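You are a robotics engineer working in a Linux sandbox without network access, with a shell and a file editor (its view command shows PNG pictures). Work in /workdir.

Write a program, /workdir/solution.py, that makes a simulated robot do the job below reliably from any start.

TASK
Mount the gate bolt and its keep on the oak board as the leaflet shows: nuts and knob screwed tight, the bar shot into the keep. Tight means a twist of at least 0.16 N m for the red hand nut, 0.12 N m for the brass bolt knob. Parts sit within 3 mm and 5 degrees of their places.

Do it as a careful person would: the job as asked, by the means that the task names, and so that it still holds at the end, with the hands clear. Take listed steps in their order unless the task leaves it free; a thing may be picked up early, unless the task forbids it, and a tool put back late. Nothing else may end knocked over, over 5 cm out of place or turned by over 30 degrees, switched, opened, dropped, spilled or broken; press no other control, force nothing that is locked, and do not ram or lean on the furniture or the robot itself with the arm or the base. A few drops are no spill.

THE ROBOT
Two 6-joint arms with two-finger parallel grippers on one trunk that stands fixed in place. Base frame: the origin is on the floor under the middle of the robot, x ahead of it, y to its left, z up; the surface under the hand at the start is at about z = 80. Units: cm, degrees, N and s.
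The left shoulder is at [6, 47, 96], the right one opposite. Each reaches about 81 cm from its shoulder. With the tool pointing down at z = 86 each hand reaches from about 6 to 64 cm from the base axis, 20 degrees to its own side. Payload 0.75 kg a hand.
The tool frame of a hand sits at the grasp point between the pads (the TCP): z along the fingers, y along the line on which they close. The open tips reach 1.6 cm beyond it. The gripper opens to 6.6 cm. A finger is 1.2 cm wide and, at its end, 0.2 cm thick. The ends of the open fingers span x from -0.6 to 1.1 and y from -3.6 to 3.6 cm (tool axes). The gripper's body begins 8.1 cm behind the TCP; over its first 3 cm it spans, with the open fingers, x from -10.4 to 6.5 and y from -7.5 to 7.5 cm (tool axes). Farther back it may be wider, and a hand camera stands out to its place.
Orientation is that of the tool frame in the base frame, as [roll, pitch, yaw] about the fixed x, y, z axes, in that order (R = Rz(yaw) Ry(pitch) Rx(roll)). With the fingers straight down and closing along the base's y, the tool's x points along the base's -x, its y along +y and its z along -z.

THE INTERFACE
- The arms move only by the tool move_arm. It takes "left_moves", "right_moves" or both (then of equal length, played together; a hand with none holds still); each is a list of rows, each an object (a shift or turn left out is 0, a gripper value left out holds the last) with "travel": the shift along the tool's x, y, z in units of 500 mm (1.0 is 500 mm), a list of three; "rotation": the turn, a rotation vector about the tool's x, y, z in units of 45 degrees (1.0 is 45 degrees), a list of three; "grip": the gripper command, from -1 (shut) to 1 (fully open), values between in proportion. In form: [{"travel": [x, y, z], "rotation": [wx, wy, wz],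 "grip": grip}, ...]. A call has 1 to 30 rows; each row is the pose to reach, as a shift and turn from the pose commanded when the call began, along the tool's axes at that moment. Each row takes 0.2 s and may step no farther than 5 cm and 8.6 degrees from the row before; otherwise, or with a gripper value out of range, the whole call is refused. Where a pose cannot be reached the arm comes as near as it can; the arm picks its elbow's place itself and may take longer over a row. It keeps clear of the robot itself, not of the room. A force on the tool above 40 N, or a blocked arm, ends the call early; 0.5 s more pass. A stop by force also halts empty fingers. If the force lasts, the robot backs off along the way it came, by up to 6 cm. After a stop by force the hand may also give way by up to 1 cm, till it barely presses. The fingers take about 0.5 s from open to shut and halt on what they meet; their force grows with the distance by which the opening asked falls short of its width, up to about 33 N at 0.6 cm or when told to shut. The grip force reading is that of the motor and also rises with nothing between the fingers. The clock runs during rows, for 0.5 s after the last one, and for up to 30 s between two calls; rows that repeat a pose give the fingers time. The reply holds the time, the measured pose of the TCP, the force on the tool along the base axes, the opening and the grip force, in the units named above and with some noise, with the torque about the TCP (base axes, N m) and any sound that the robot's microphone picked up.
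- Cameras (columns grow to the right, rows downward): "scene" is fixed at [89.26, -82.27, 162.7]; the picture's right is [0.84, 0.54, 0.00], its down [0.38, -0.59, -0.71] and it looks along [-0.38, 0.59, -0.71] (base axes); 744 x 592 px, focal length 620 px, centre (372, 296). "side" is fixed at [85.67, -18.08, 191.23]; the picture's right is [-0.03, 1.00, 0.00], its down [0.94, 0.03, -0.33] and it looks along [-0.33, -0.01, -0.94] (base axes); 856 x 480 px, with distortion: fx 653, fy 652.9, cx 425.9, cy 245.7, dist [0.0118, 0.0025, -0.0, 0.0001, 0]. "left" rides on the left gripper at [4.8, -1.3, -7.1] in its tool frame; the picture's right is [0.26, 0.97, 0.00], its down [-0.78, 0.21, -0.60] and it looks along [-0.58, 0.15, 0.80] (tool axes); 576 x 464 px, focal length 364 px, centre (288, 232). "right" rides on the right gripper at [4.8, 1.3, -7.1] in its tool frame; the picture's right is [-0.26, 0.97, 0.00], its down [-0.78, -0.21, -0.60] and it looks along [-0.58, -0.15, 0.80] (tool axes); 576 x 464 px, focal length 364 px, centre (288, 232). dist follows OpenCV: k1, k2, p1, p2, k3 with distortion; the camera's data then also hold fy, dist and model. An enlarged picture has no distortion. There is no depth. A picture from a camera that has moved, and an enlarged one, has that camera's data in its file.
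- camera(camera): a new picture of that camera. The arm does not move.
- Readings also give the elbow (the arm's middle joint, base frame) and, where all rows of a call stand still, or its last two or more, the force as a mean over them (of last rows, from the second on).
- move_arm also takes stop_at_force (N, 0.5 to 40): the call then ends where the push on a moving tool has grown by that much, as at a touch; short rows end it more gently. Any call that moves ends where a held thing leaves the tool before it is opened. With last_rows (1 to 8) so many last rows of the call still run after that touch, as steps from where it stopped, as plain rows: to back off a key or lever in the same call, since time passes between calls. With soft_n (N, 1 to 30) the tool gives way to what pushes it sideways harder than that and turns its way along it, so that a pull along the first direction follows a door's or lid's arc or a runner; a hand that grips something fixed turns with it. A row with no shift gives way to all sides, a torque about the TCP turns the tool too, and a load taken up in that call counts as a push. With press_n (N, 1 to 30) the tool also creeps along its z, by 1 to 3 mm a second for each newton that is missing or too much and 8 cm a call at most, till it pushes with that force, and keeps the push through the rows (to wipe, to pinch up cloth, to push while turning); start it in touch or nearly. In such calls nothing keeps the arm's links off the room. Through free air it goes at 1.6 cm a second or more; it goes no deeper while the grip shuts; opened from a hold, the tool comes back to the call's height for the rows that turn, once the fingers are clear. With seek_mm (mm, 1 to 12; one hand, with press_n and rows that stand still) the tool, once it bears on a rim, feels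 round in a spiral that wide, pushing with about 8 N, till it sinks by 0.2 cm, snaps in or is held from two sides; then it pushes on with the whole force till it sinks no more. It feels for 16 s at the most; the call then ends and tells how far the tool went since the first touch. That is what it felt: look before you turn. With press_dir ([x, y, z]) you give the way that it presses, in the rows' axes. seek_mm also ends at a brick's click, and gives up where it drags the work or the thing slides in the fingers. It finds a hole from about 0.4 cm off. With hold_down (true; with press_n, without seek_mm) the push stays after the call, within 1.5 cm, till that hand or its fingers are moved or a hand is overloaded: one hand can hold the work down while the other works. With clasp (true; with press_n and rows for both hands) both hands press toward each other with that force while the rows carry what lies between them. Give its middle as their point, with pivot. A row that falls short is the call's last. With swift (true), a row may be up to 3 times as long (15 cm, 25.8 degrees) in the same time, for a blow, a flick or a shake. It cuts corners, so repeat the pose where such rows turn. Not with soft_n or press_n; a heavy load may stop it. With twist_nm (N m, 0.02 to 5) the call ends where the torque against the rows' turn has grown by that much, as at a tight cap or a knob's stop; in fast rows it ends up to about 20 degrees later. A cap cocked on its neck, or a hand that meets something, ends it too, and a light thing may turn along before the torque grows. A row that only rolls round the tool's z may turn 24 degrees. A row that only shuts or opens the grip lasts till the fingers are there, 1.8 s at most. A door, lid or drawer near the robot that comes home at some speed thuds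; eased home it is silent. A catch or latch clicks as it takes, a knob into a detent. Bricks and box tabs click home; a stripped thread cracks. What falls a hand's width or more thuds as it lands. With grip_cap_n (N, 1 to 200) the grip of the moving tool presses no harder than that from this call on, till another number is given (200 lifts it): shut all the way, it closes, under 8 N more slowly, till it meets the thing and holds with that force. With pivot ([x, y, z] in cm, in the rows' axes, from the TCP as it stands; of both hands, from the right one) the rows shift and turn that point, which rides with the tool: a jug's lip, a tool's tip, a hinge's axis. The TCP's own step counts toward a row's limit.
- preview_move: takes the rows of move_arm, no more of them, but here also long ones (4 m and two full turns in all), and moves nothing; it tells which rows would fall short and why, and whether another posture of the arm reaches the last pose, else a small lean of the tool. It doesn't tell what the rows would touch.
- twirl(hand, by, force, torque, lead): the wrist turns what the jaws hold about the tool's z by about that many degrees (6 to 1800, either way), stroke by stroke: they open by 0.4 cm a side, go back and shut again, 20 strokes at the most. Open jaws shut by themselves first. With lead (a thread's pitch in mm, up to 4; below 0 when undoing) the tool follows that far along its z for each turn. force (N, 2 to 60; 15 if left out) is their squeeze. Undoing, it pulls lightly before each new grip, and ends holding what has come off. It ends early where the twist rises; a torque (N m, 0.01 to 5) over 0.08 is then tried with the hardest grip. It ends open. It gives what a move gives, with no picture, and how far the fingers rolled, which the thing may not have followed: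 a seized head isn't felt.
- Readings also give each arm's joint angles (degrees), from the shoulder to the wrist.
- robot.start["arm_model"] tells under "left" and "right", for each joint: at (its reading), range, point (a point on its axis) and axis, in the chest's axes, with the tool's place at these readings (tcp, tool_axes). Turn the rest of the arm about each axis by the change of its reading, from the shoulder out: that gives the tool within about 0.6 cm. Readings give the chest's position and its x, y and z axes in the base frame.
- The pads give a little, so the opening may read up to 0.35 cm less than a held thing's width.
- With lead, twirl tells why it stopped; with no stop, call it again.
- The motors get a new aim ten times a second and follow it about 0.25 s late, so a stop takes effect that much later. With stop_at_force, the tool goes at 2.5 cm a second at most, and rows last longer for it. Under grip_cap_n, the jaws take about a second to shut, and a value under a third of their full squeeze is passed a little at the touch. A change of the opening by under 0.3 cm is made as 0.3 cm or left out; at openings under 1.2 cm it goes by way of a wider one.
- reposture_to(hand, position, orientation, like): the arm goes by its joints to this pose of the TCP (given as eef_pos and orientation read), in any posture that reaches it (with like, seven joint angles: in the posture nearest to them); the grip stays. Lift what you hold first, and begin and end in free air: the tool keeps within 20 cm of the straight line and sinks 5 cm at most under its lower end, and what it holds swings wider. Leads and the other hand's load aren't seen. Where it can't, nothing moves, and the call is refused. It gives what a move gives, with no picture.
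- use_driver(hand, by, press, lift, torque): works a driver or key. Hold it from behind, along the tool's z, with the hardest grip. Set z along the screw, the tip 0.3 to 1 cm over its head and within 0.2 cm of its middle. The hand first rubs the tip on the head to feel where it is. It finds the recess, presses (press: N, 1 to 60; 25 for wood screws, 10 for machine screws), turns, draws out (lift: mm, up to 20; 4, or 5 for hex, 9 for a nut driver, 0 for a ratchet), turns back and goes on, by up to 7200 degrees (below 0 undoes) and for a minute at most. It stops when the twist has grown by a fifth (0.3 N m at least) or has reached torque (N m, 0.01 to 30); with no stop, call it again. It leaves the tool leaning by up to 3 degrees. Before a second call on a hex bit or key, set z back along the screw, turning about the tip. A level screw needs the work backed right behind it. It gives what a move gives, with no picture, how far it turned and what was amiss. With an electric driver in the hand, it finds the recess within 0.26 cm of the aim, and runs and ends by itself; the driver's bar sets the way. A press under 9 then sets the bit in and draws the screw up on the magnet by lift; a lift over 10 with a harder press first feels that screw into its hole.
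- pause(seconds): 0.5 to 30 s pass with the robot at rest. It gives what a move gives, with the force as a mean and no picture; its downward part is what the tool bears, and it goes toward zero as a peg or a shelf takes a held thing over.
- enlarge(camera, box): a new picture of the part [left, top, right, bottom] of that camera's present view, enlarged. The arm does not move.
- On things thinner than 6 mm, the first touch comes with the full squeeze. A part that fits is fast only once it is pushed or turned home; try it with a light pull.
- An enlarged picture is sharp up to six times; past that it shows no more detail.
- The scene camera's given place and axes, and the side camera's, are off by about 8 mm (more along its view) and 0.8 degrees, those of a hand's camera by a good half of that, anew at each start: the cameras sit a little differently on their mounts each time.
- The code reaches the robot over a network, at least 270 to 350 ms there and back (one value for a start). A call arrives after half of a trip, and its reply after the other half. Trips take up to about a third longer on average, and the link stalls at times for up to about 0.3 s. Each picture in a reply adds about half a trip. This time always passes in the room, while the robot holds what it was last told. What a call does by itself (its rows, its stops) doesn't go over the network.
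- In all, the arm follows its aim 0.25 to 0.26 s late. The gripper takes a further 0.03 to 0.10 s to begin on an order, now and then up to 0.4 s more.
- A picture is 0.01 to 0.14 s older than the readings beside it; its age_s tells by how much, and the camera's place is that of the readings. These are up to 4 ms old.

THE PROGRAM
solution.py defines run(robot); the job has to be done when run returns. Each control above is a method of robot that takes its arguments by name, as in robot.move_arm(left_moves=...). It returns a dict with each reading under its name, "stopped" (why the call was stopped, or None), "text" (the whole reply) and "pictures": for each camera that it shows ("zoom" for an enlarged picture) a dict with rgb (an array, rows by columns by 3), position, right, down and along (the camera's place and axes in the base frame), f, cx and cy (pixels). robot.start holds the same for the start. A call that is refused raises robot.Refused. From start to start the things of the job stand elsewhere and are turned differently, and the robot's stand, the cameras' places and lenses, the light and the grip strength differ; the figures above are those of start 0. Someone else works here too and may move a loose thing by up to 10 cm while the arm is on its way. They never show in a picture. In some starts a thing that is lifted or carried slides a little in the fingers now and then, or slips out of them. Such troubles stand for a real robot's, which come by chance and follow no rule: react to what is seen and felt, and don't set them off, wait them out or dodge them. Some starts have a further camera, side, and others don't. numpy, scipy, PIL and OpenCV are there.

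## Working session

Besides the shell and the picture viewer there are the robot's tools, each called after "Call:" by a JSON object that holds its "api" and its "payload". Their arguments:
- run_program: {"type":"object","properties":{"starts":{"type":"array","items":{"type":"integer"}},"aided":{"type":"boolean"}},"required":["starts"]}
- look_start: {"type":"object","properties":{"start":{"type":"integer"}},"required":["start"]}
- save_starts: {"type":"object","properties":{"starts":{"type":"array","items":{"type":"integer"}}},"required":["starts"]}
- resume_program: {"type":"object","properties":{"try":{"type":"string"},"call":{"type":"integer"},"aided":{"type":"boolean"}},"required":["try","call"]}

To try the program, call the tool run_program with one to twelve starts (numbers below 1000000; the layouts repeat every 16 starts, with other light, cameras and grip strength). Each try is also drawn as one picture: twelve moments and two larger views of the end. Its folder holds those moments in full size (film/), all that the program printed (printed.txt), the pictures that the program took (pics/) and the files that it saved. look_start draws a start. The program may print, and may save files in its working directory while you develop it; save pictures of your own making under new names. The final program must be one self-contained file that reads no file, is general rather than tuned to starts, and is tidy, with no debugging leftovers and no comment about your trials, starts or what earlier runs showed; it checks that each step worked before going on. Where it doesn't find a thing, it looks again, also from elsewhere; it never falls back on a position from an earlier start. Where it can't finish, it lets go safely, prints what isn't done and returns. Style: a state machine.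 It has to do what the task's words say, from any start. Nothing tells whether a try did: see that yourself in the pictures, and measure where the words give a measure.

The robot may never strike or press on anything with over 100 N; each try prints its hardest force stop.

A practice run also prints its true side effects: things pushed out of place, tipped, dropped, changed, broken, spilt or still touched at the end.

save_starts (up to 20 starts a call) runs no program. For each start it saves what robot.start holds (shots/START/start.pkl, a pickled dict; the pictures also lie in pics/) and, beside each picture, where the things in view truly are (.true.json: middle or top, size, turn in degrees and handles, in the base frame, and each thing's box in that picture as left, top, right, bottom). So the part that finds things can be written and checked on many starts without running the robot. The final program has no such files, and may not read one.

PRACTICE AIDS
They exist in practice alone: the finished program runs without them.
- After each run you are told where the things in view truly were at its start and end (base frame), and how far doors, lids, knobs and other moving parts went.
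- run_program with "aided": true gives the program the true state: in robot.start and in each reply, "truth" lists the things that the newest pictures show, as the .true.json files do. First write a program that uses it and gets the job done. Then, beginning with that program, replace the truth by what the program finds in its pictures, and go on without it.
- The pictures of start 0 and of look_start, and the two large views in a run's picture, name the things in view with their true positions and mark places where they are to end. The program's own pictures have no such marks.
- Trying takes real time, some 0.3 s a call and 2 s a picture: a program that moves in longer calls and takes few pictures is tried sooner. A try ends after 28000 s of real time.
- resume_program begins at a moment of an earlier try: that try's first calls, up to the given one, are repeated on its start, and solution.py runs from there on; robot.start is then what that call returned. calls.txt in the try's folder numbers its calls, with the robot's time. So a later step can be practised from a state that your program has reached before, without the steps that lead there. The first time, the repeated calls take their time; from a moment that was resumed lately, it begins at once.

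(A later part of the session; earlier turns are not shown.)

```bash
cd /workdir; cat solution.py; ls dev; wc -l dev/src/*.py dev/sol.py; python dev/lint.py
```

```text
import sys;sys.path.insert(0,'/workdir/dev')
from dev import *
F={}
def at(job,x,y):return job.bench.home is not None and np.linalg.norm(job.bench.home[:2,3]-[x,y])<1.5
def edge_plan(job):
    th=job.choice.thing;room=Room(job.bench.boxes(th));best=[];g=job.bench.ground(th)
    free=job.bench.grid[(cv2.dilate(g,np.ones((11,11)))==0)][::7]
    for grip in grips(MOUNT,(0,0,1.1),-Z,Y,1.94,3.8,leans=(40,)):
        for a in job.hands.arms:
            for spin in ABOUT:
                c=strain(a,th.T@spin@grip.T,3.8,room)
                if not np.isfinite(c):continue
                for p in free:
                    for yaw in range(0,360,45):
                        for s in(-86,86):
                            S=shift(p+1.6*Z)@turn(yaw*Z)@turn(s*Y)
                            if (S@grip.T)[2,2]<-.6 and np.isfinite(stretch(a,S@grip.T)):best.append((c+stretch(a,S@grip.T)+.2*np.linalg.norm(p[:2]-[44,-2]),len(best),Pick(a,th,spin,grip,0,S)))
    best.sort(key=lambda b:b[:2])
    for c,_,p in best[:300]:
        if strain(p.arm,p.spot@p.grip.T,3.8,room)<6:return p
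def until(job):
    if at(job,35,-25.5) and job.step.kind is KEEP:
        if job.state is State.PICK and 'set' not in F:
            p=edge_plan(job);log('EDGE',p and brief(p.spot))
            if p:job.choice,job.arm=p,p.arm
            else:F['set']=2
        if job.state is State.RELAY and 'set' not in F:F['set']=1
        elif F.get('set')==1:F['set']=2;job.state=State.RECOVER
    if at(job,35.4,-9.7) and job.state is State.SHOOT and job.bench.mounted['bar'].T[0,3]>-4.5 and 'loose' not in F:
        F['loose']=1;job.jams=2;job.state=State.LOOSEN
run=runner(until=until,limit=4200)
__pycache__
arm0.py
bardata.py
bartest.py
bartest2.py
base0.py
bench
build.sh
data.py
dev.py
dump.py
ed.py
expl.py
fetchtest.py
firsttest.py
geo.py
heldtest.py
holetest.py
homes.py
keeprel.py
kin.py
knobfind.py
knobfit.py
lay.py
lead.py
leads.py
lint.py
mont.py
ov.py
ovs.py
pecks.py
pic.py
pics.py
placetest.py
raw.py
rec.py
seats.py
sfm.py
sfm2.py
shape.py
shapefit.py
sol.py
solution_044.py
src
src_042
src_044
src_047
st.sh
surv.py
survall.py
t.sh
tr.sh
tt.sh
viz.py
   153 dev/src/10_geo.py
   353 dev/src/20_shape.py
   290 dev/src/30_arm.py
    93 dev/src/40_calib.py
   402 dev/src/50_find.py
   383 dev/src/60_plan.py
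   336 dev/src/70_hands.py
   638 dev/src/80_job.py
  2648 dev/sol.py
  5296 total
```

Call:
{"api": "run_program", "payload": {"starts": [97,103,85,91,92,95,96,99,102,76]}}

```text
start 97: the program ran to its end; ended at 2815 s after 1388 calls; force stops 0; side effects: none; picture: runs/047_start97/film.png
truly, at the start (base frame, cm): bolt plate middle [36.4, 18.7, 82.7], turned -153.0 degrees; bolt keep middle [41.5, -8.7, 81.5], turned 2.0 degrees; square steel bar middle [27.0, 12.5, 82.3], turned -90.0 degrees; red hand nut middle [32.4, 4.6, 82.3], turned 17.0 degrees; red hand nut middle [20.4, -3.4, 81.4], turned 113.0 degrees; red hand nut middle [29.7, -4.8, 82.3], turned -20.0 degrees; brass bolt knob middle [27.0, -15.6, 81.2], turned -15.0 degrees; gate bolt parts board middle [32.0, 5.5, 80.9], turned -90.0 degrees; oak sample board middle [35.0, -25.0, 82.4], turned -90.0 degrees; blue padlock shackle middle [57.5, 12.5, 80.6], slid to 0.95 (shut 0.0, open 0.9); blue padlock middle [61.3, 14.2, 80.9], turned -65.0 degrees; twenty-two millimetre spanner middle [48.8, -13.9, 80.4], turned -88.0 degrees; blue padlock key middle [63.2, 15.1, 80.9], turned -65.0 degrees
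truly, at the end (base frame, cm): bolt plate middle [33.7, -24.1, 84.6], turned 91.0 degrees; bolt keep middle [34.0, -32.7, 84.6], turned -89.0 degrees; square steel bar middle [33.8, -26.1, 84.5], turned 91.0 degrees; red hand nut middle [32.0, -32.8, 85.3], turned 27.0 degrees; red hand nut middle [31.8, -25.1, 85.3], turned -71.0 degrees; red hand nut middle [35.7, -23.0, 85.3], turned 113.0 degrees; brass bolt knob middle [33.8, -26.1, 86.9], turned -69.0 degrees; gate bolt leaflet middle [32.4, -63.3, 93.3], turned -93.0 degrees; oak sample board middle [33.8, -26.0, 82.4], turned -89.0 degrees; twenty-four millimetre spanner middle [49.6, -41.5, 80.5], turned 91.0 degrees; gate bolt parts board middle [32.0, 5.3, 80.9], turned -90.0 degrees
truly, parts that move: blue padlock shackle slides from 0 (shut) to 9 (open) mm: 9.5 at the start, 9.5 to 9.5 on the way, 9.5 at the end; small padlock shackle slides from 0 (shut) to 8 (open) mm: 8 at the start, 8 to 8 on the way, 8 at the end; big padlock shackle slides from 0 (shut) to 11 (open) mm: 10.5 at the start, 10.5 to 10.5 on the way, 10.5 at the end; vice jaw slides from 0 (shut) to 80 (open) mm: -0 at the start, -0 to -0 on the way, -0 at the end; vice screw bar turns from 0 (shut) to 200 (open) degrees: -0 at the start, -0 to -0 on the way, -0 at the end
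[105] keep, pick: the keep is not where it was
[168] keep, relay: the left arm cannot reach that far
[968] knob, seat: the knob has tipped in the fingers
[1123] knob, seat: the knob has tipped in the fingers
end 2814s todo 0 cpu 320 rss 316

start 103: the program ran to its end; ended at 2532 s after 1221 calls; force stops 1, the hardest at 51 N; side effects: none; picture: runs/047_start103/film.png
truly, at the start (base frame, cm): bolt plate middle [35.0, 29.5, 82.7], turned -90.0 degrees; bolt keep middle [23.6, 8.0, 81.9], turned 7.0 degrees; square steel bar middle [25.2, 35.8, 81.5], turned -109.0 degrees; red hand nut middle [34.6, 17.3, 82.3], turned -102.0 degrees; red hand nut middle [47.6, 30.1, 81.4], turned -139.0 degrees; red hand nut middle [43.7, 23.4, 81.4], turned -146.0 degrees; brass bolt knob middle [22.8, -1.8, 81.2], turned -64.0 degrees; oak sample board middle [35.0, -10.0, 82.4], turned -90.0 degrees; gate bolt parts board middle [32.0, 20.5, 80.9], turned -90.0 degrees; twenty-two millimetre spanner middle [48.8, 1.1, 80.4], turned -88.0 degrees; blue padlock shackle middle [57.5, 27.5, 80.6], slid to 0.95 (shut 0.0, open 0.9); twenty-four millimetre spanner middle [49.6, -26.5, 80.5], turned 91.0 degrees; small padlock shackle middle [64.6, -8.2, 85.2], slid to 0.8 (shut 0.0, open 0.8); vice jaw middle [57.0, 67.0, 87.0], slid to -0.0 (shut 0.0, open 8.0); blue padlock middle [61.3, 29.2, 80.9], turned -65.0 degrees; small padlock middle [64.6, -8.2, 81.6], turned 145.0 degrees
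truly, at the end (base frame, cm): bolt plate middle [35.3, -8.5, 84.6], turned -93.0 degrees; bolt keep middle [34.9, -17.2, 84.6], turned -93.0 degrees; square steel bar middle [35.2, -10.6, 84.5], turned 87.0 degrees; red hand nut middle [37.4, -7.7, 85.3], turned -57.0 degrees; red hand nut middle [32.9, -17.1, 85.3], turned 17.0 degrees; red hand nut middle [33.3, -9.5, 85.3], turned -104.0 degrees; brass bolt knob middle [35.2, -10.6, 86.9], turned 172.0 degrees; gate bolt leaflet middle [34.9, -49.3, 93.3], turned -99.0 degrees; gate bolt parts board middle [32.1, 20.4, 80.9], turned -90.0 degrees; oak sample board middle [35.2, -10.6, 82.4], turned -93.0 degrees
truly, parts that move: blue padlock shackle slides from 0 (shut) to 9 (open) mm: 9.5 at the start, 9.5 to 9.5 on the way, 9.5 at the end; small padlock shackle slides from 0 (shut) to 8 (open) mm: 8 at the start, 8 to 8 on the way, 8 at the end; vice jaw slides from 0 (shut) to 80 (open) mm: -0 at the start, -0 to -0 on the way, -0 at the end; big padlock shackle slides from 0 (shut) to 11 (open) mm: 10.5 at the start, 10.5 to 10.5 on the way, 10.5 at the end
[698] bar, pick: the left arm stopped in row 6 (left hand): the force on the tool passed its limit at 51 N (the readings are from after the stop); the commanded pose is now the measured one
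[773] bar, hand_over: the right arm stopped in row 4 (right hand): the held thing left the tool; the commanded pose is now the measured one
[863] bar, hand_over: the right arm stopped in row 5 (right hand): the held thing left the tool; the commanded pose is now the measured one
end 2532s todo 0 cpu 274 rss 317

start 85: the program ran to its end; ended at 966 s after 429 calls; force stops 0; side effects: none; picture: runs/047_start85/film.png
truly, at the start (base frame, cm): bolt plate middle [43.9, 12.3, 82.4], turned 60.0 degrees; bolt keep middle [41.5, -11.0, 81.9], turned 129.0 degrees; square steel bar middle [28.3, 9.3, 81.6], turned -71.0 degrees; red hand nut middle [42.0, -2.0, 82.3], turned -90.0 degrees; red hand nut middle [49.8, -11.5, 81.4], turned -163.0 degrees; red hand nut middle [49.0, -5.1, 81.4], turned -46.0 degrees; brass bolt knob middle [27.5, -20.4, 81.2], turned 170.0 degrees; gate bolt parts board middle [37.0, 0.5, 80.9], turned -90.0 degrees; oak sample board middle [40.0, -30.0, 82.4], turned -90.0 degrees; blue padlock shackle middle [62.5, 7.5, 80.6], slid to 0.95 (shut 0.0, open 0.9); blue padlock middle [66.3, 9.2, 80.9], turned -65.0 degrees; twenty-two millimetre spanner middle [53.8, -18.9, 80.4], turned -88.0 degrees; blue padlock key middle [68.2, 10.1, 80.9], turned -65.0 degrees
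truly, at the end (base frame, cm): bolt plate middle [40.1, -28.0, 84.6], turned 90.0 degrees; bolt keep middle [42.2, -17.9, 81.5], turned -91.0 degrees; square steel bar middle [28.3, 9.3, 81.6], turned -71.0 degrees; red hand nut middle [42.0, -2.0, 82.3], turned -90.0 degrees; red hand nut middle [49.8, -11.5, 81.4], turned -163.0 degrees; red hand nut middle [49.0, -5.1, 81.4], turned -46.0 degrees; brass bolt knob middle [27.5, -20.4, 81.2], turned 170.0 degrees; oak sample board middle [40.0, -30.0, 82.4], turned -90.0 degrees
truly, parts that move: blue padlock shackle slides from 0 (shut) to 9 (open) mm: 9.5 at the start, 9.5 to 9.5 on the way, 9.5 at the end; small padlock shackle slides from 0 (shut) to 8 (open) mm: 8 at the start, 8 to 8 on the way, 8 at the end; vice jaw slides from 0 (shut) to 80 (open) mm: -0 at the start, -0 to -0 on the way, -0 at the end; vice screw bar turns from 0 (shut) to 200 (open) degrees: -0 at the start, -0 to -0 on the way, -0 at the end; big padlock shackle slides from 0 (shut) to 11 (open) mm: 10.5 at the start, 10.5 to 10.5 on the way, 10.5 at the end
[115] keep, seat: the right arm stopped in row 5 (right hand): the held thing left the tool; the commanded pose is now the measured one
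[161] keep, plan: the keep is not found
[205] keep, plan: the keep is not found
[249] keep, plan: the keep is not found
[293] keep, plan: the keep is not found
[337] keep, plan: the keep is not found
[381] keep, plan: the keep is not found
[425] keep, plan: the keep is not found
[429] not done: keep, nut 1, nut 2, nut 3, bar, knob
end 966s todo 6 cpu 281 rss 318

start 91: the program ran to its end; ended at 1964 s after 930 calls; force stops 0; side effects: none; picture: runs/047_start91/film.png
truly, at the start (base frame, cm): bolt plate middle [41.5, 26.4, 82.2], turned 79.0 degrees; bolt keep middle [27.6, 7.3, 81.7], turned 130.0 degrees; square steel bar middle [26.7, 24.3, 80.6], turned 96.0 degrees; red hand nut middle [35.5, 14.8, 82.3], turned -171.0 degrees; red hand nut middle [58.4, 9.7, 81.4], turned -116.0 degrees; red hand nut middle [53.1, -3.1, 82.1], turned 68.0 degrees; brass bolt knob middle [48.6, 8.9, 81.2], turned -31.0 degrees; oak sample board middle [40.0, -20.0, 82.4], turned -90.0 degrees; gate bolt parts board middle [37.0, 10.5, 80.9], turned -90.0 degrees; twenty-two millimetre spanner middle [53.8, -8.9, 80.4], turned -88.0 degrees; blue padlock shackle middle [62.5, 17.5, 80.6], slid to 0.95 (shut 0.0, open 0.9); twenty-four millimetre spanner middle [54.6, -36.5, 80.5], turned 91.0 degrees; small padlock shackle middle [69.6, -18.2, 85.2], slid to 0.8 (shut 0.0, open 0.8); blue padlock middle [66.3, 19.2, 80.9], turned -65.0 degrees; small padlock middle [69.6, -18.2, 81.6], turned 145.0 degrees; blue padlock key middle [68.2, 20.1, 80.9], turned -65.0 degrees
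truly, at the end (base frame, cm): bolt plate middle [39.7, -18.9, 84.6], turned -89.0 degrees; bolt keep middle [39.7, -27.6, 84.6], turned -90.0 degrees; square steel bar middle [39.6, -21.1, 84.5], turned -89.0 degrees; red hand nut middle [41.6, -17.9, 85.3], turned 24.0 degrees; red hand nut middle [37.7, -27.7, 85.3], turned -16.0 degrees; red hand nut middle [37.6, -20.0, 85.3], turned 37.0 degrees; brass bolt knob middle [39.6, -21.1, 86.9], turned 170.0 degrees; oak sample board middle [39.6, -20.9, 82.4], turned -89.0 degrees; gate bolt parts board middle [37.1, 10.5, 80.9], turned -90.0 degrees
truly, parts that move: blue padlock shackle slides from 0 (shut) to 9 (open) mm: 9.5 at the start, 9.5 to 9.5 on the way, 9.5 at the end; small padlock shackle slides from 0 (shut) to 8 (open) mm: 8 at the start, 8 to 8 on the way, 8 at the end; big padlock shackle slides from 0 (shut) to 11 (open) mm: 10.5 at the start, 10.5 to 10.5 on the way, 10.5 at the end; vice jaw slides from 0 (shut) to 80 (open) mm: -0 at the start, -0 to -0 on the way, -0 at the end; vice screw bar turns from 0 (shut) to 200 (open) degrees: -0 at the start, -0 to -0 on the way, -0 at the end
[115] keep, seat: the right arm stopped in row 7 (right hand): the held thing left the tool; the commanded pose is now the measured one
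[199] nut 1, pick: the nut is not where it was
end 1964s todo 0 cpu 216 rss 324

start 92: the program ran to its end; ended at 1999 s after 949 calls; force stops 0; side effects: none; picture: runs/047_start92/film.png
truly, at the start (base frame, cm): bolt plate middle [54.4, 22.5, 81.5], turned -76.0 degrees; bolt keep middle [34.7, -4.7, 81.0], turned -179.0 degrees; square steel bar middle [53.7, 3.3, 80.6], turned 92.0 degrees; red hand nut middle [40.8, 22.4, 82.3], turned -77.0 degrees; red hand nut middle [31.7, 30.5, 81.4], turned 176.0 degrees; red hand nut middle [39.3, 27.1, 82.3], turned 121.0 degrees; brass bolt knob middle [31.5, 17.7, 81.2], turned -169.0 degrees; oak sample board middle [45.0, -10.0, 82.4], turned -90.0 degrees; gate bolt parts board middle [42.0, 20.5, 80.9], turned -90.0 degrees; twenty-two millimetre spanner middle [58.8, 1.1, 80.4], turned -88.0 degrees; twenty-four millimetre spanner middle [59.6, -26.5, 80.5], turned 91.0 degrees; gate bolt leaflet middle [42.1, -44.0, 93.3], turned -94.0 degrees; small padlock shackle middle [74.6, -8.2, 85.2], slid to 0.8 (shut 0.0, open 0.8); small padlock middle [74.6, -8.2, 81.6], turned 145.0 degrees
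truly, at the end (base frame, cm): bolt plate middle [45.0, -8.1, 84.6], turned -92.0 degrees; bolt keep middle [44.7, -16.8, 84.6], turned -92.0 degrees; square steel bar middle [44.9, -10.2, 84.5], turned 88.0 degrees; red hand nut middle [47.0, -7.2, 85.3], turned -56.0 degrees; red hand nut middle [42.6, -16.8, 85.3], turned -92.0 degrees; red hand nut middle [42.9, -9.1, 85.3], turned 101.0 degrees; brass bolt knob middle [44.9, -10.2, 86.9], turned 161.0 degrees; gate bolt leaflet middle [42.1, -44.0, 93.3], turned -94.0 degrees; gate bolt parts board middle [42.0, 20.5, 80.9], turned -90.0 degrees
truly, parts that move: small padlock shackle slides from 0 (shut) to 8 (open) mm: 8 at the start, 8 to 8 on the way, 8 at the end; big padlock shackle slides from 0 (shut) to 11 (open) mm: 10.5 at the start, 10.5 to 10.5 on the way, 10.5 at the end; blue padlock shackle slides from 0 (shut) to 9 (open) mm: 9.5 at the start, 9.5 to 9.5 on the way, 9.5 at the end; vice jaw slides from 0 (shut) to 80 (open) mm: -0 at the start, -0 to -0 on the way, -0 at the end
[118] nut 1, pick: the nut is not where it was
end 1999s todo 0 cpu 212 rss 312

start 95: the program ran to its end; ended at 1705 s after 796 calls; force stops 0; side effects: none; picture: runs/047_start95/film.png
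truly, at the start (base frame, cm): bolt plate middle [41.9, 28.5, 82.6], turned 41.0 degrees; bolt keep middle [32.7, 2.7, 81.9], turned -149.0 degrees; square steel bar middle [29.6, 30.6, 81.5], turned 72.0 degrees; red hand nut middle [40.5, 12.7, 82.3], turned -91.0 degrees; red hand nut middle [59.7, 11.4, 81.4], turned 92.0 degrees; red hand nut middle [43.5, 5.3, 82.3], turned -158.0 degrees; brass bolt knob middle [47.7, 20.1, 81.0], turned 1.0 degrees; oak sample board middle [40.0, -15.0, 82.4], turned -90.0 degrees; twenty-two millimetre spanner middle [53.8, -3.9, 80.4], turned -88.0 degrees; gate bolt parts board middle [35.6, 15.3, 80.9], turned -91.0 degrees; small padlock shackle middle [69.6, -13.2, 85.2], slid to 0.8 (shut 0.0, open 0.8); twenty-four millimetre spanner middle [54.6, -31.5, 80.5], turned 91.0 degrees; small padlock middle [69.6, -13.2, 81.6], turned 145.0 degrees; blue padlock shackle middle [62.5, 22.5, 80.6], slid to 0.95 (shut 0.0, open 0.9)
truly, at the end (base frame, cm): bolt plate middle [39.4, -13.3, 84.6], turned -89.0 degrees; bolt keep middle [39.7, -22.0, 84.6], turned -88.0 degrees; square steel bar middle [39.5, -15.3, 84.5], turned -88.0 degrees; red hand nut middle [41.4, -12.2, 85.3], turned -30.0 degrees; red hand nut middle [37.7, -22.0, 85.3], turned 149.0 degrees; red hand nut middle [37.5, -14.3, 85.3], turned -148.0 degrees; brass bolt knob middle [39.5, -15.3, 86.9], turned -23.0 degrees; gate bolt parts board middle [35.7, 15.3, 80.9], turned -91.0 degrees; gate bolt leaflet middle [37.2, -57.1, 93.3], turned -90.0 degrees; oak sample board middle [39.5, -15.3, 82.4], turned -88.0 degrees
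truly, parts that move: small padlock shackle slides from 0 (shut) to 8 (open) mm: 8 at the start, 8 to 8 on the way, 8 at the end; blue padlock shackle slides from 0 (shut) to 9 (open) mm: 9.5 at the start, 9.5 to 9.5 on the way, 9.5 at the end; big padlock shackle slides from 0 (shut) to 11 (open) mm: 10.5 at the start, 10.5 to 10.5 on the way, 10.5 at the end; vice jaw slides from 0 (shut) to 80 (open) mm: -0 at the start, -0 to -0 on the way, -0 at the end
end 1705s todo 0 cpu 146 rss 304

start 96: the program ran to its end; ended at 2566 s after 1224 calls; force stops 0; side effects: none; picture: runs/047_start96/film.png
truly, at the start (base frame, cm): bolt plate middle [40.2, 26.5, 82.7], turned -90.0 degrees; bolt keep middle [30.4, 26.0, 81.9], turned 18.0 degrees; square steel bar middle [50.3, 22.1, 80.6], turned -74.0 degrees; red hand nut middle [32.4, 15.9, 82.3], turned 136.0 degrees; red hand nut middle [37.8, -1.9, 81.4], turned -179.0 degrees; red hand nut middle [43.6, 11.9, 82.3], turned 64.0 degrees; brass bolt knob middle [50.4, 9.4, 81.2], turned 22.0 degrees; gate bolt parts board middle [37.2, 17.5, 80.9], turned -90.0 degrees; oak sample board middle [40.0, -15.0, 82.4], turned -90.0 degrees; blue padlock shackle middle [62.5, 22.5, 80.6], slid to 0.95 (shut 0.0, open 0.9); blue padlock middle [66.3, 24.2, 80.9], turned -65.0 degrees; blue padlock key middle [68.2, 25.1, 80.9], turned -65.0 degrees; twenty-two millimetre spanner middle [53.8, -3.9, 80.4], turned -88.0 degrees; vice jaw middle [62.0, 62.0, 87.0], slid to -0.0 (shut 0.0, open 8.0)
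truly, at the end (base frame, cm): bolt plate middle [40.9, -13.9, 84.6], turned 89.0 degrees; bolt keep middle [40.7, -22.6, 84.6], turned -92.0 degrees; square steel bar middle [40.9, -13.7, 84.5], turned -91.0 degrees; red hand nut middle [38.7, -22.6, 85.3], turned 114.0 degrees; red hand nut middle [42.9, -13.0, 85.3], turned 85.0 degrees; red hand nut middle [38.9, -14.9, 85.3], turned -98.0 degrees; brass bolt knob middle [50.4, 9.4, 81.2], turned 22.0 degrees; gate bolt leaflet middle [37.7, -52.7, 93.3], turned -93.0 degrees; gate bolt parts board middle [37.2, 17.5, 80.9], turned -90.0 degrees; oak sample board middle [40.9, -15.9, 82.4], turned -92.0 degrees
truly, parts that move: blue padlock shackle slides from 0 (shut) to 9 (open) mm: 9.5 at the start, 9.5 to 9.5 on the way, 9.5 at the end; vice jaw slides from 0 (shut) to 80 (open) mm: -0 at the start, -0 to -0 on the way, -0 at the end; small padlock shackle slides from 0 (shut) to 8 (open) mm: 8 at the start, 8 to 8 on the way, 8 at the end; big padlock shackle slides from 0 (shut) to 11 (open) mm: 10.5 at the start, 10.5 to 10.5 on the way, 10.5 at the end; vice screw bar turns from 0 (shut) to 200 (open) degrees: -0 at the start, -0 to -0 on the way, -0 at the end
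[852] bar, shoot: the left arm cannot reach that far
[921] bar, shoot: the bar is not seen in the guides
[970] bar, plan: the bar is not found
[1023] bar, shoot: the bar is not seen in the guides
[1072] bar, plan: the bar is not found
[1121] bar, plan: the bar is not found
[1170] bar, plan: the bar is not found
[1219] bar, plan: the bar is not found
[1224] not done: bar, knob
end 2566s todo 2 cpu 340 rss 314

start 99: the program ran to its end; ended at 2323 s after 1121 calls; force stops 0; side effects: none; picture: runs/047_start99/film.png
truly, at the start (base frame, cm): bolt plate middle [45.1, 22.9, 81.9], turned -162.0 degrees; bolt keep middle [46.7, -11.3, 81.6], turned 84.0 degrees; square steel bar middle [32.0, 12.5, 82.3], turned -90.0 degrees; red hand nut middle [42.0, 3.0, 82.3], turned -90.0 degrees; red hand nut middle [60.4, -14.6, 81.4], turned 97.0 degrees; red hand nut middle [27.5, 23.9, 81.4], turned -14.0 degrees; brass bolt knob middle [47.5, 7.1, 81.2], turned -119.0 degrees; oak sample board middle [40.0, -25.0, 82.4], turned -90.0 degrees; gate bolt parts board middle [37.0, 5.5, 80.9], turned -90.0 degrees; twenty-two millimetre spanner middle [53.8, -13.9, 80.4], turned -88.0 degrees; small padlock shackle middle [69.6, -23.2, 85.2], slid to 0.8 (shut 0.0, open 0.8); twenty-four millimetre spanner middle [54.6, -41.5, 80.5], turned 91.0 degrees; small padlock middle [69.6, -23.2, 81.6], turned 145.0 degrees; blue padlock shackle middle [62.5, 12.5, 80.6], slid to 0.95 (shut 0.0, open 0.9)
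truly, at the end (base frame, cm): bolt plate middle [39.1, -22.6, 84.6], turned -93.0 degrees; bolt keep middle [38.5, -31.3, 84.6], turned -94.0 degrees; square steel bar middle [39.0, -24.6, 84.5], turned 86.0 degrees; red hand nut middle [41.1, -21.7, 85.3], turned -57.0 degrees; red hand nut middle [37.0, -23.4, 85.3], turned -78.0 degrees; red hand nut middle [36.5, -31.1, 85.3], turned -103.0 degrees; brass bolt knob middle [39.0, -24.6, 86.9], turned -60.0 degrees; oak sample board middle [38.9, -24.5, 82.4], turned -94.0 degrees
truly, parts that move: small padlock shackle slides from 0 (shut) to 8 (open) mm: 8 at the start, 8 to 8 on the way, 8 at the end; blue padlock shackle slides from 0 (shut) to 9 (open) mm: 9.5 at the start, 9.5 to 9.5 on the way, 9.5 at the end; vice jaw slides from 0 (shut) to 80 (open) mm: -0 at the start, -0 to -0 on the way, -0 at the end; vice screw bar turns from 0 (shut) to 200 (open) degrees: -0 at the start, -0 to -0 on the way, -0 at the end; green padlock shackle slides from 0 (shut) to 8 (open) mm: 8 at the start, 8 to 8 on the way, 8 at the end; big padlock shackle slides from 0 (shut) to 11 (open) mm: 10.5 at the start, 10.5 to 10.5 on the way, 10.5 at the end
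[50] bolt plate, pick: the bolt plate is not where it was
[127] bolt plate, pick: the right arm stopped in row 6 (right hand): the held thing left the tool; the commanded pose is now the measured one
end 2323s todo 0 cpu 262 rss 318

start 102: the program ran to its end; ended at 1910 s after 926 calls; force stops 0; side effects: none; picture: runs/047_start102/film.png
truly, at the start (base frame, cm): bolt plate middle [46.0, 28.7, 82.4], turned 21.0 degrees; bolt keep middle [34.0, 2.9, 81.9], turned -33.0 degrees; square steel bar middle [35.8, 20.8, 82.3], turned -87.0 degrees; red hand nut middle [40.5, 9.9, 82.3], turned 57.0 degrees; red hand nut middle [59.2, 15.1, 81.4], turned 137.0 degrees; red hand nut middle [53.4, -1.0, 81.4], turned 12.0 degrees; brass bolt knob middle [55.1, 8.6, 81.2], turned 84.0 degrees; gate bolt parts board middle [41.1, 14.1, 80.9], turned -87.0 degrees; oak sample board middle [45.0, -15.0, 82.4], turned -90.0 degrees; blue padlock shackle middle [67.5, 22.5, 80.6], slid to 0.95 (shut 0.0, open 0.9); twenty-two millimetre spanner middle [58.8, -3.9, 80.4], turned -88.0 degrees; blue padlock middle [71.3, 24.2, 80.9], turned -65.0 degrees; blue padlock key middle [73.2, 25.1, 80.9], turned -65.0 degrees
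truly, at the end (base frame, cm): bolt plate middle [45.0, -13.3, 84.6], turned 89.0 degrees; bolt keep middle [44.8, -22.0, 84.6], turned 89.0 degrees; square steel bar middle [45.0, -15.4, 84.5], turned 89.0 degrees; red hand nut middle [46.9, -12.3, 85.3], turned -151.0 degrees; red hand nut middle [42.9, -14.3, 85.3], turned -152.0 degrees; red hand nut middle [42.8, -22.0, 85.3], turned 58.0 degrees; brass bolt knob middle [45.0, -15.4, 86.9], turned -45.0 degrees; gate bolt parts board middle [41.1, 14.0, 80.9], turned -87.0 degrees
truly, parts that move: blue padlock shackle slides from 0 (shut) to 9 (open) mm: 9.5 at the start, 9.5 to 9.5 on the way, 9.5 at the end; small padlock shackle slides from 0 (shut) to 8 (open) mm: 8 at the start, 8 to 8 on the way, 8 at the end; vice jaw slides from 0 (shut) to 80 (open) mm: -0 at the start, -0 to -0 on the way, -0 at the end; vice screw bar turns from 0 (shut) to 200 (open) degrees: -0 at the start, -0 to -0 on the way, -0 at the end; green padlock shackle slides from 0 (shut) to 8 (open) mm: 8 at the start, 8 to 8 on the way, 8 at the end; big padlock shackle slides from 0 (shut) to 11 (open) mm: 10.5 at the start, 10.5 to 10.5 on the way, 10.5 at the end
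end 1910s todo 0 cpu 167 rss 305

start 76: the program ran to its end; ended at 2076 s after 1030 calls; force stops 0; side effects: none; picture: runs/047_start76/film.png
truly, at the start (base frame, cm): bolt plate middle [54.4, 22.5, 81.5], turned -76.0 degrees; bolt keep middle [34.7, -4.7, 81.0], turned -179.0 degrees; square steel bar middle [53.7, 3.3, 80.6], turned 92.0 degrees; red hand nut middle [40.8, 22.4, 82.3], turned -77.0 degrees; red hand nut middle [31.7, 30.5, 81.4], turned 176.0 degrees; red hand nut middle [39.3, 27.1, 82.3], turned 121.0 degrees; brass bolt knob middle [31.5, 17.7, 81.2], turned -169.0 degrees; oak sample board middle [45.0, -10.0, 82.4], turned -90.0 degrees; gate bolt parts board middle [42.0, 20.5, 80.9], turned -90.0 degrees; twenty-two millimetre spanner middle [58.8, 1.1, 80.4], turned -88.0 degrees; blue padlock shackle middle [67.5, 27.5, 80.6], slid to 0.95 (shut 0.0, open 0.9); blue padlock middle [71.3, 29.2, 80.9], turned -65.0 degrees; vice jaw middle [67.0, 67.0, 87.0], slid to -0.0 (shut 0.0, open 8.0); blue padlock key middle [73.2, 30.1, 80.9], turned -65.0 degrees
truly, at the end (base frame, cm): bolt plate middle [44.1, -7.4, 84.6], turned -93.0 degrees; bolt keep middle [43.7, -16.1, 84.6], turned -93.0 degrees; square steel bar middle [44.1, -9.5, 84.5], turned 87.0 degrees; red hand nut middle [46.1, -6.5, 85.3], turned -108.0 degrees; red hand nut middle [41.7, -16.0, 85.3], turned -72.0 degrees; red hand nut middle [42.0, -8.3, 85.3], turned 96.0 degrees; brass bolt knob middle [44.1, -9.5, 86.9], turned 147.0 degrees; gate bolt leaflet middle [42.1, -44.0, 93.3], turned -94.0 degrees; gate bolt parts board middle [42.0, 20.5, 80.9], turned -90.0 degrees
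truly, parts that move: blue padlock shackle slides from 0 (shut) to 9 (open) mm: 9.5 at the start, 9.5 to 9.5 on the way, 9.5 at the end; vice jaw slides from 0 (shut) to 80 (open) mm: -0 at the start, -0 to -0 on the way, -0 at the end; small padlock shackle slides from 0 (shut) to 8 (open) mm: 8 at the start, 8 to 8 on the way, 8 at the end; big padlock shackle slides from 0 (shut) to 11 (open) mm: 10.5 at the start, 10.5 to 10.5 on the way, 10.5 at the end
end 2076s todo 0 cpu 181 rss 302
```

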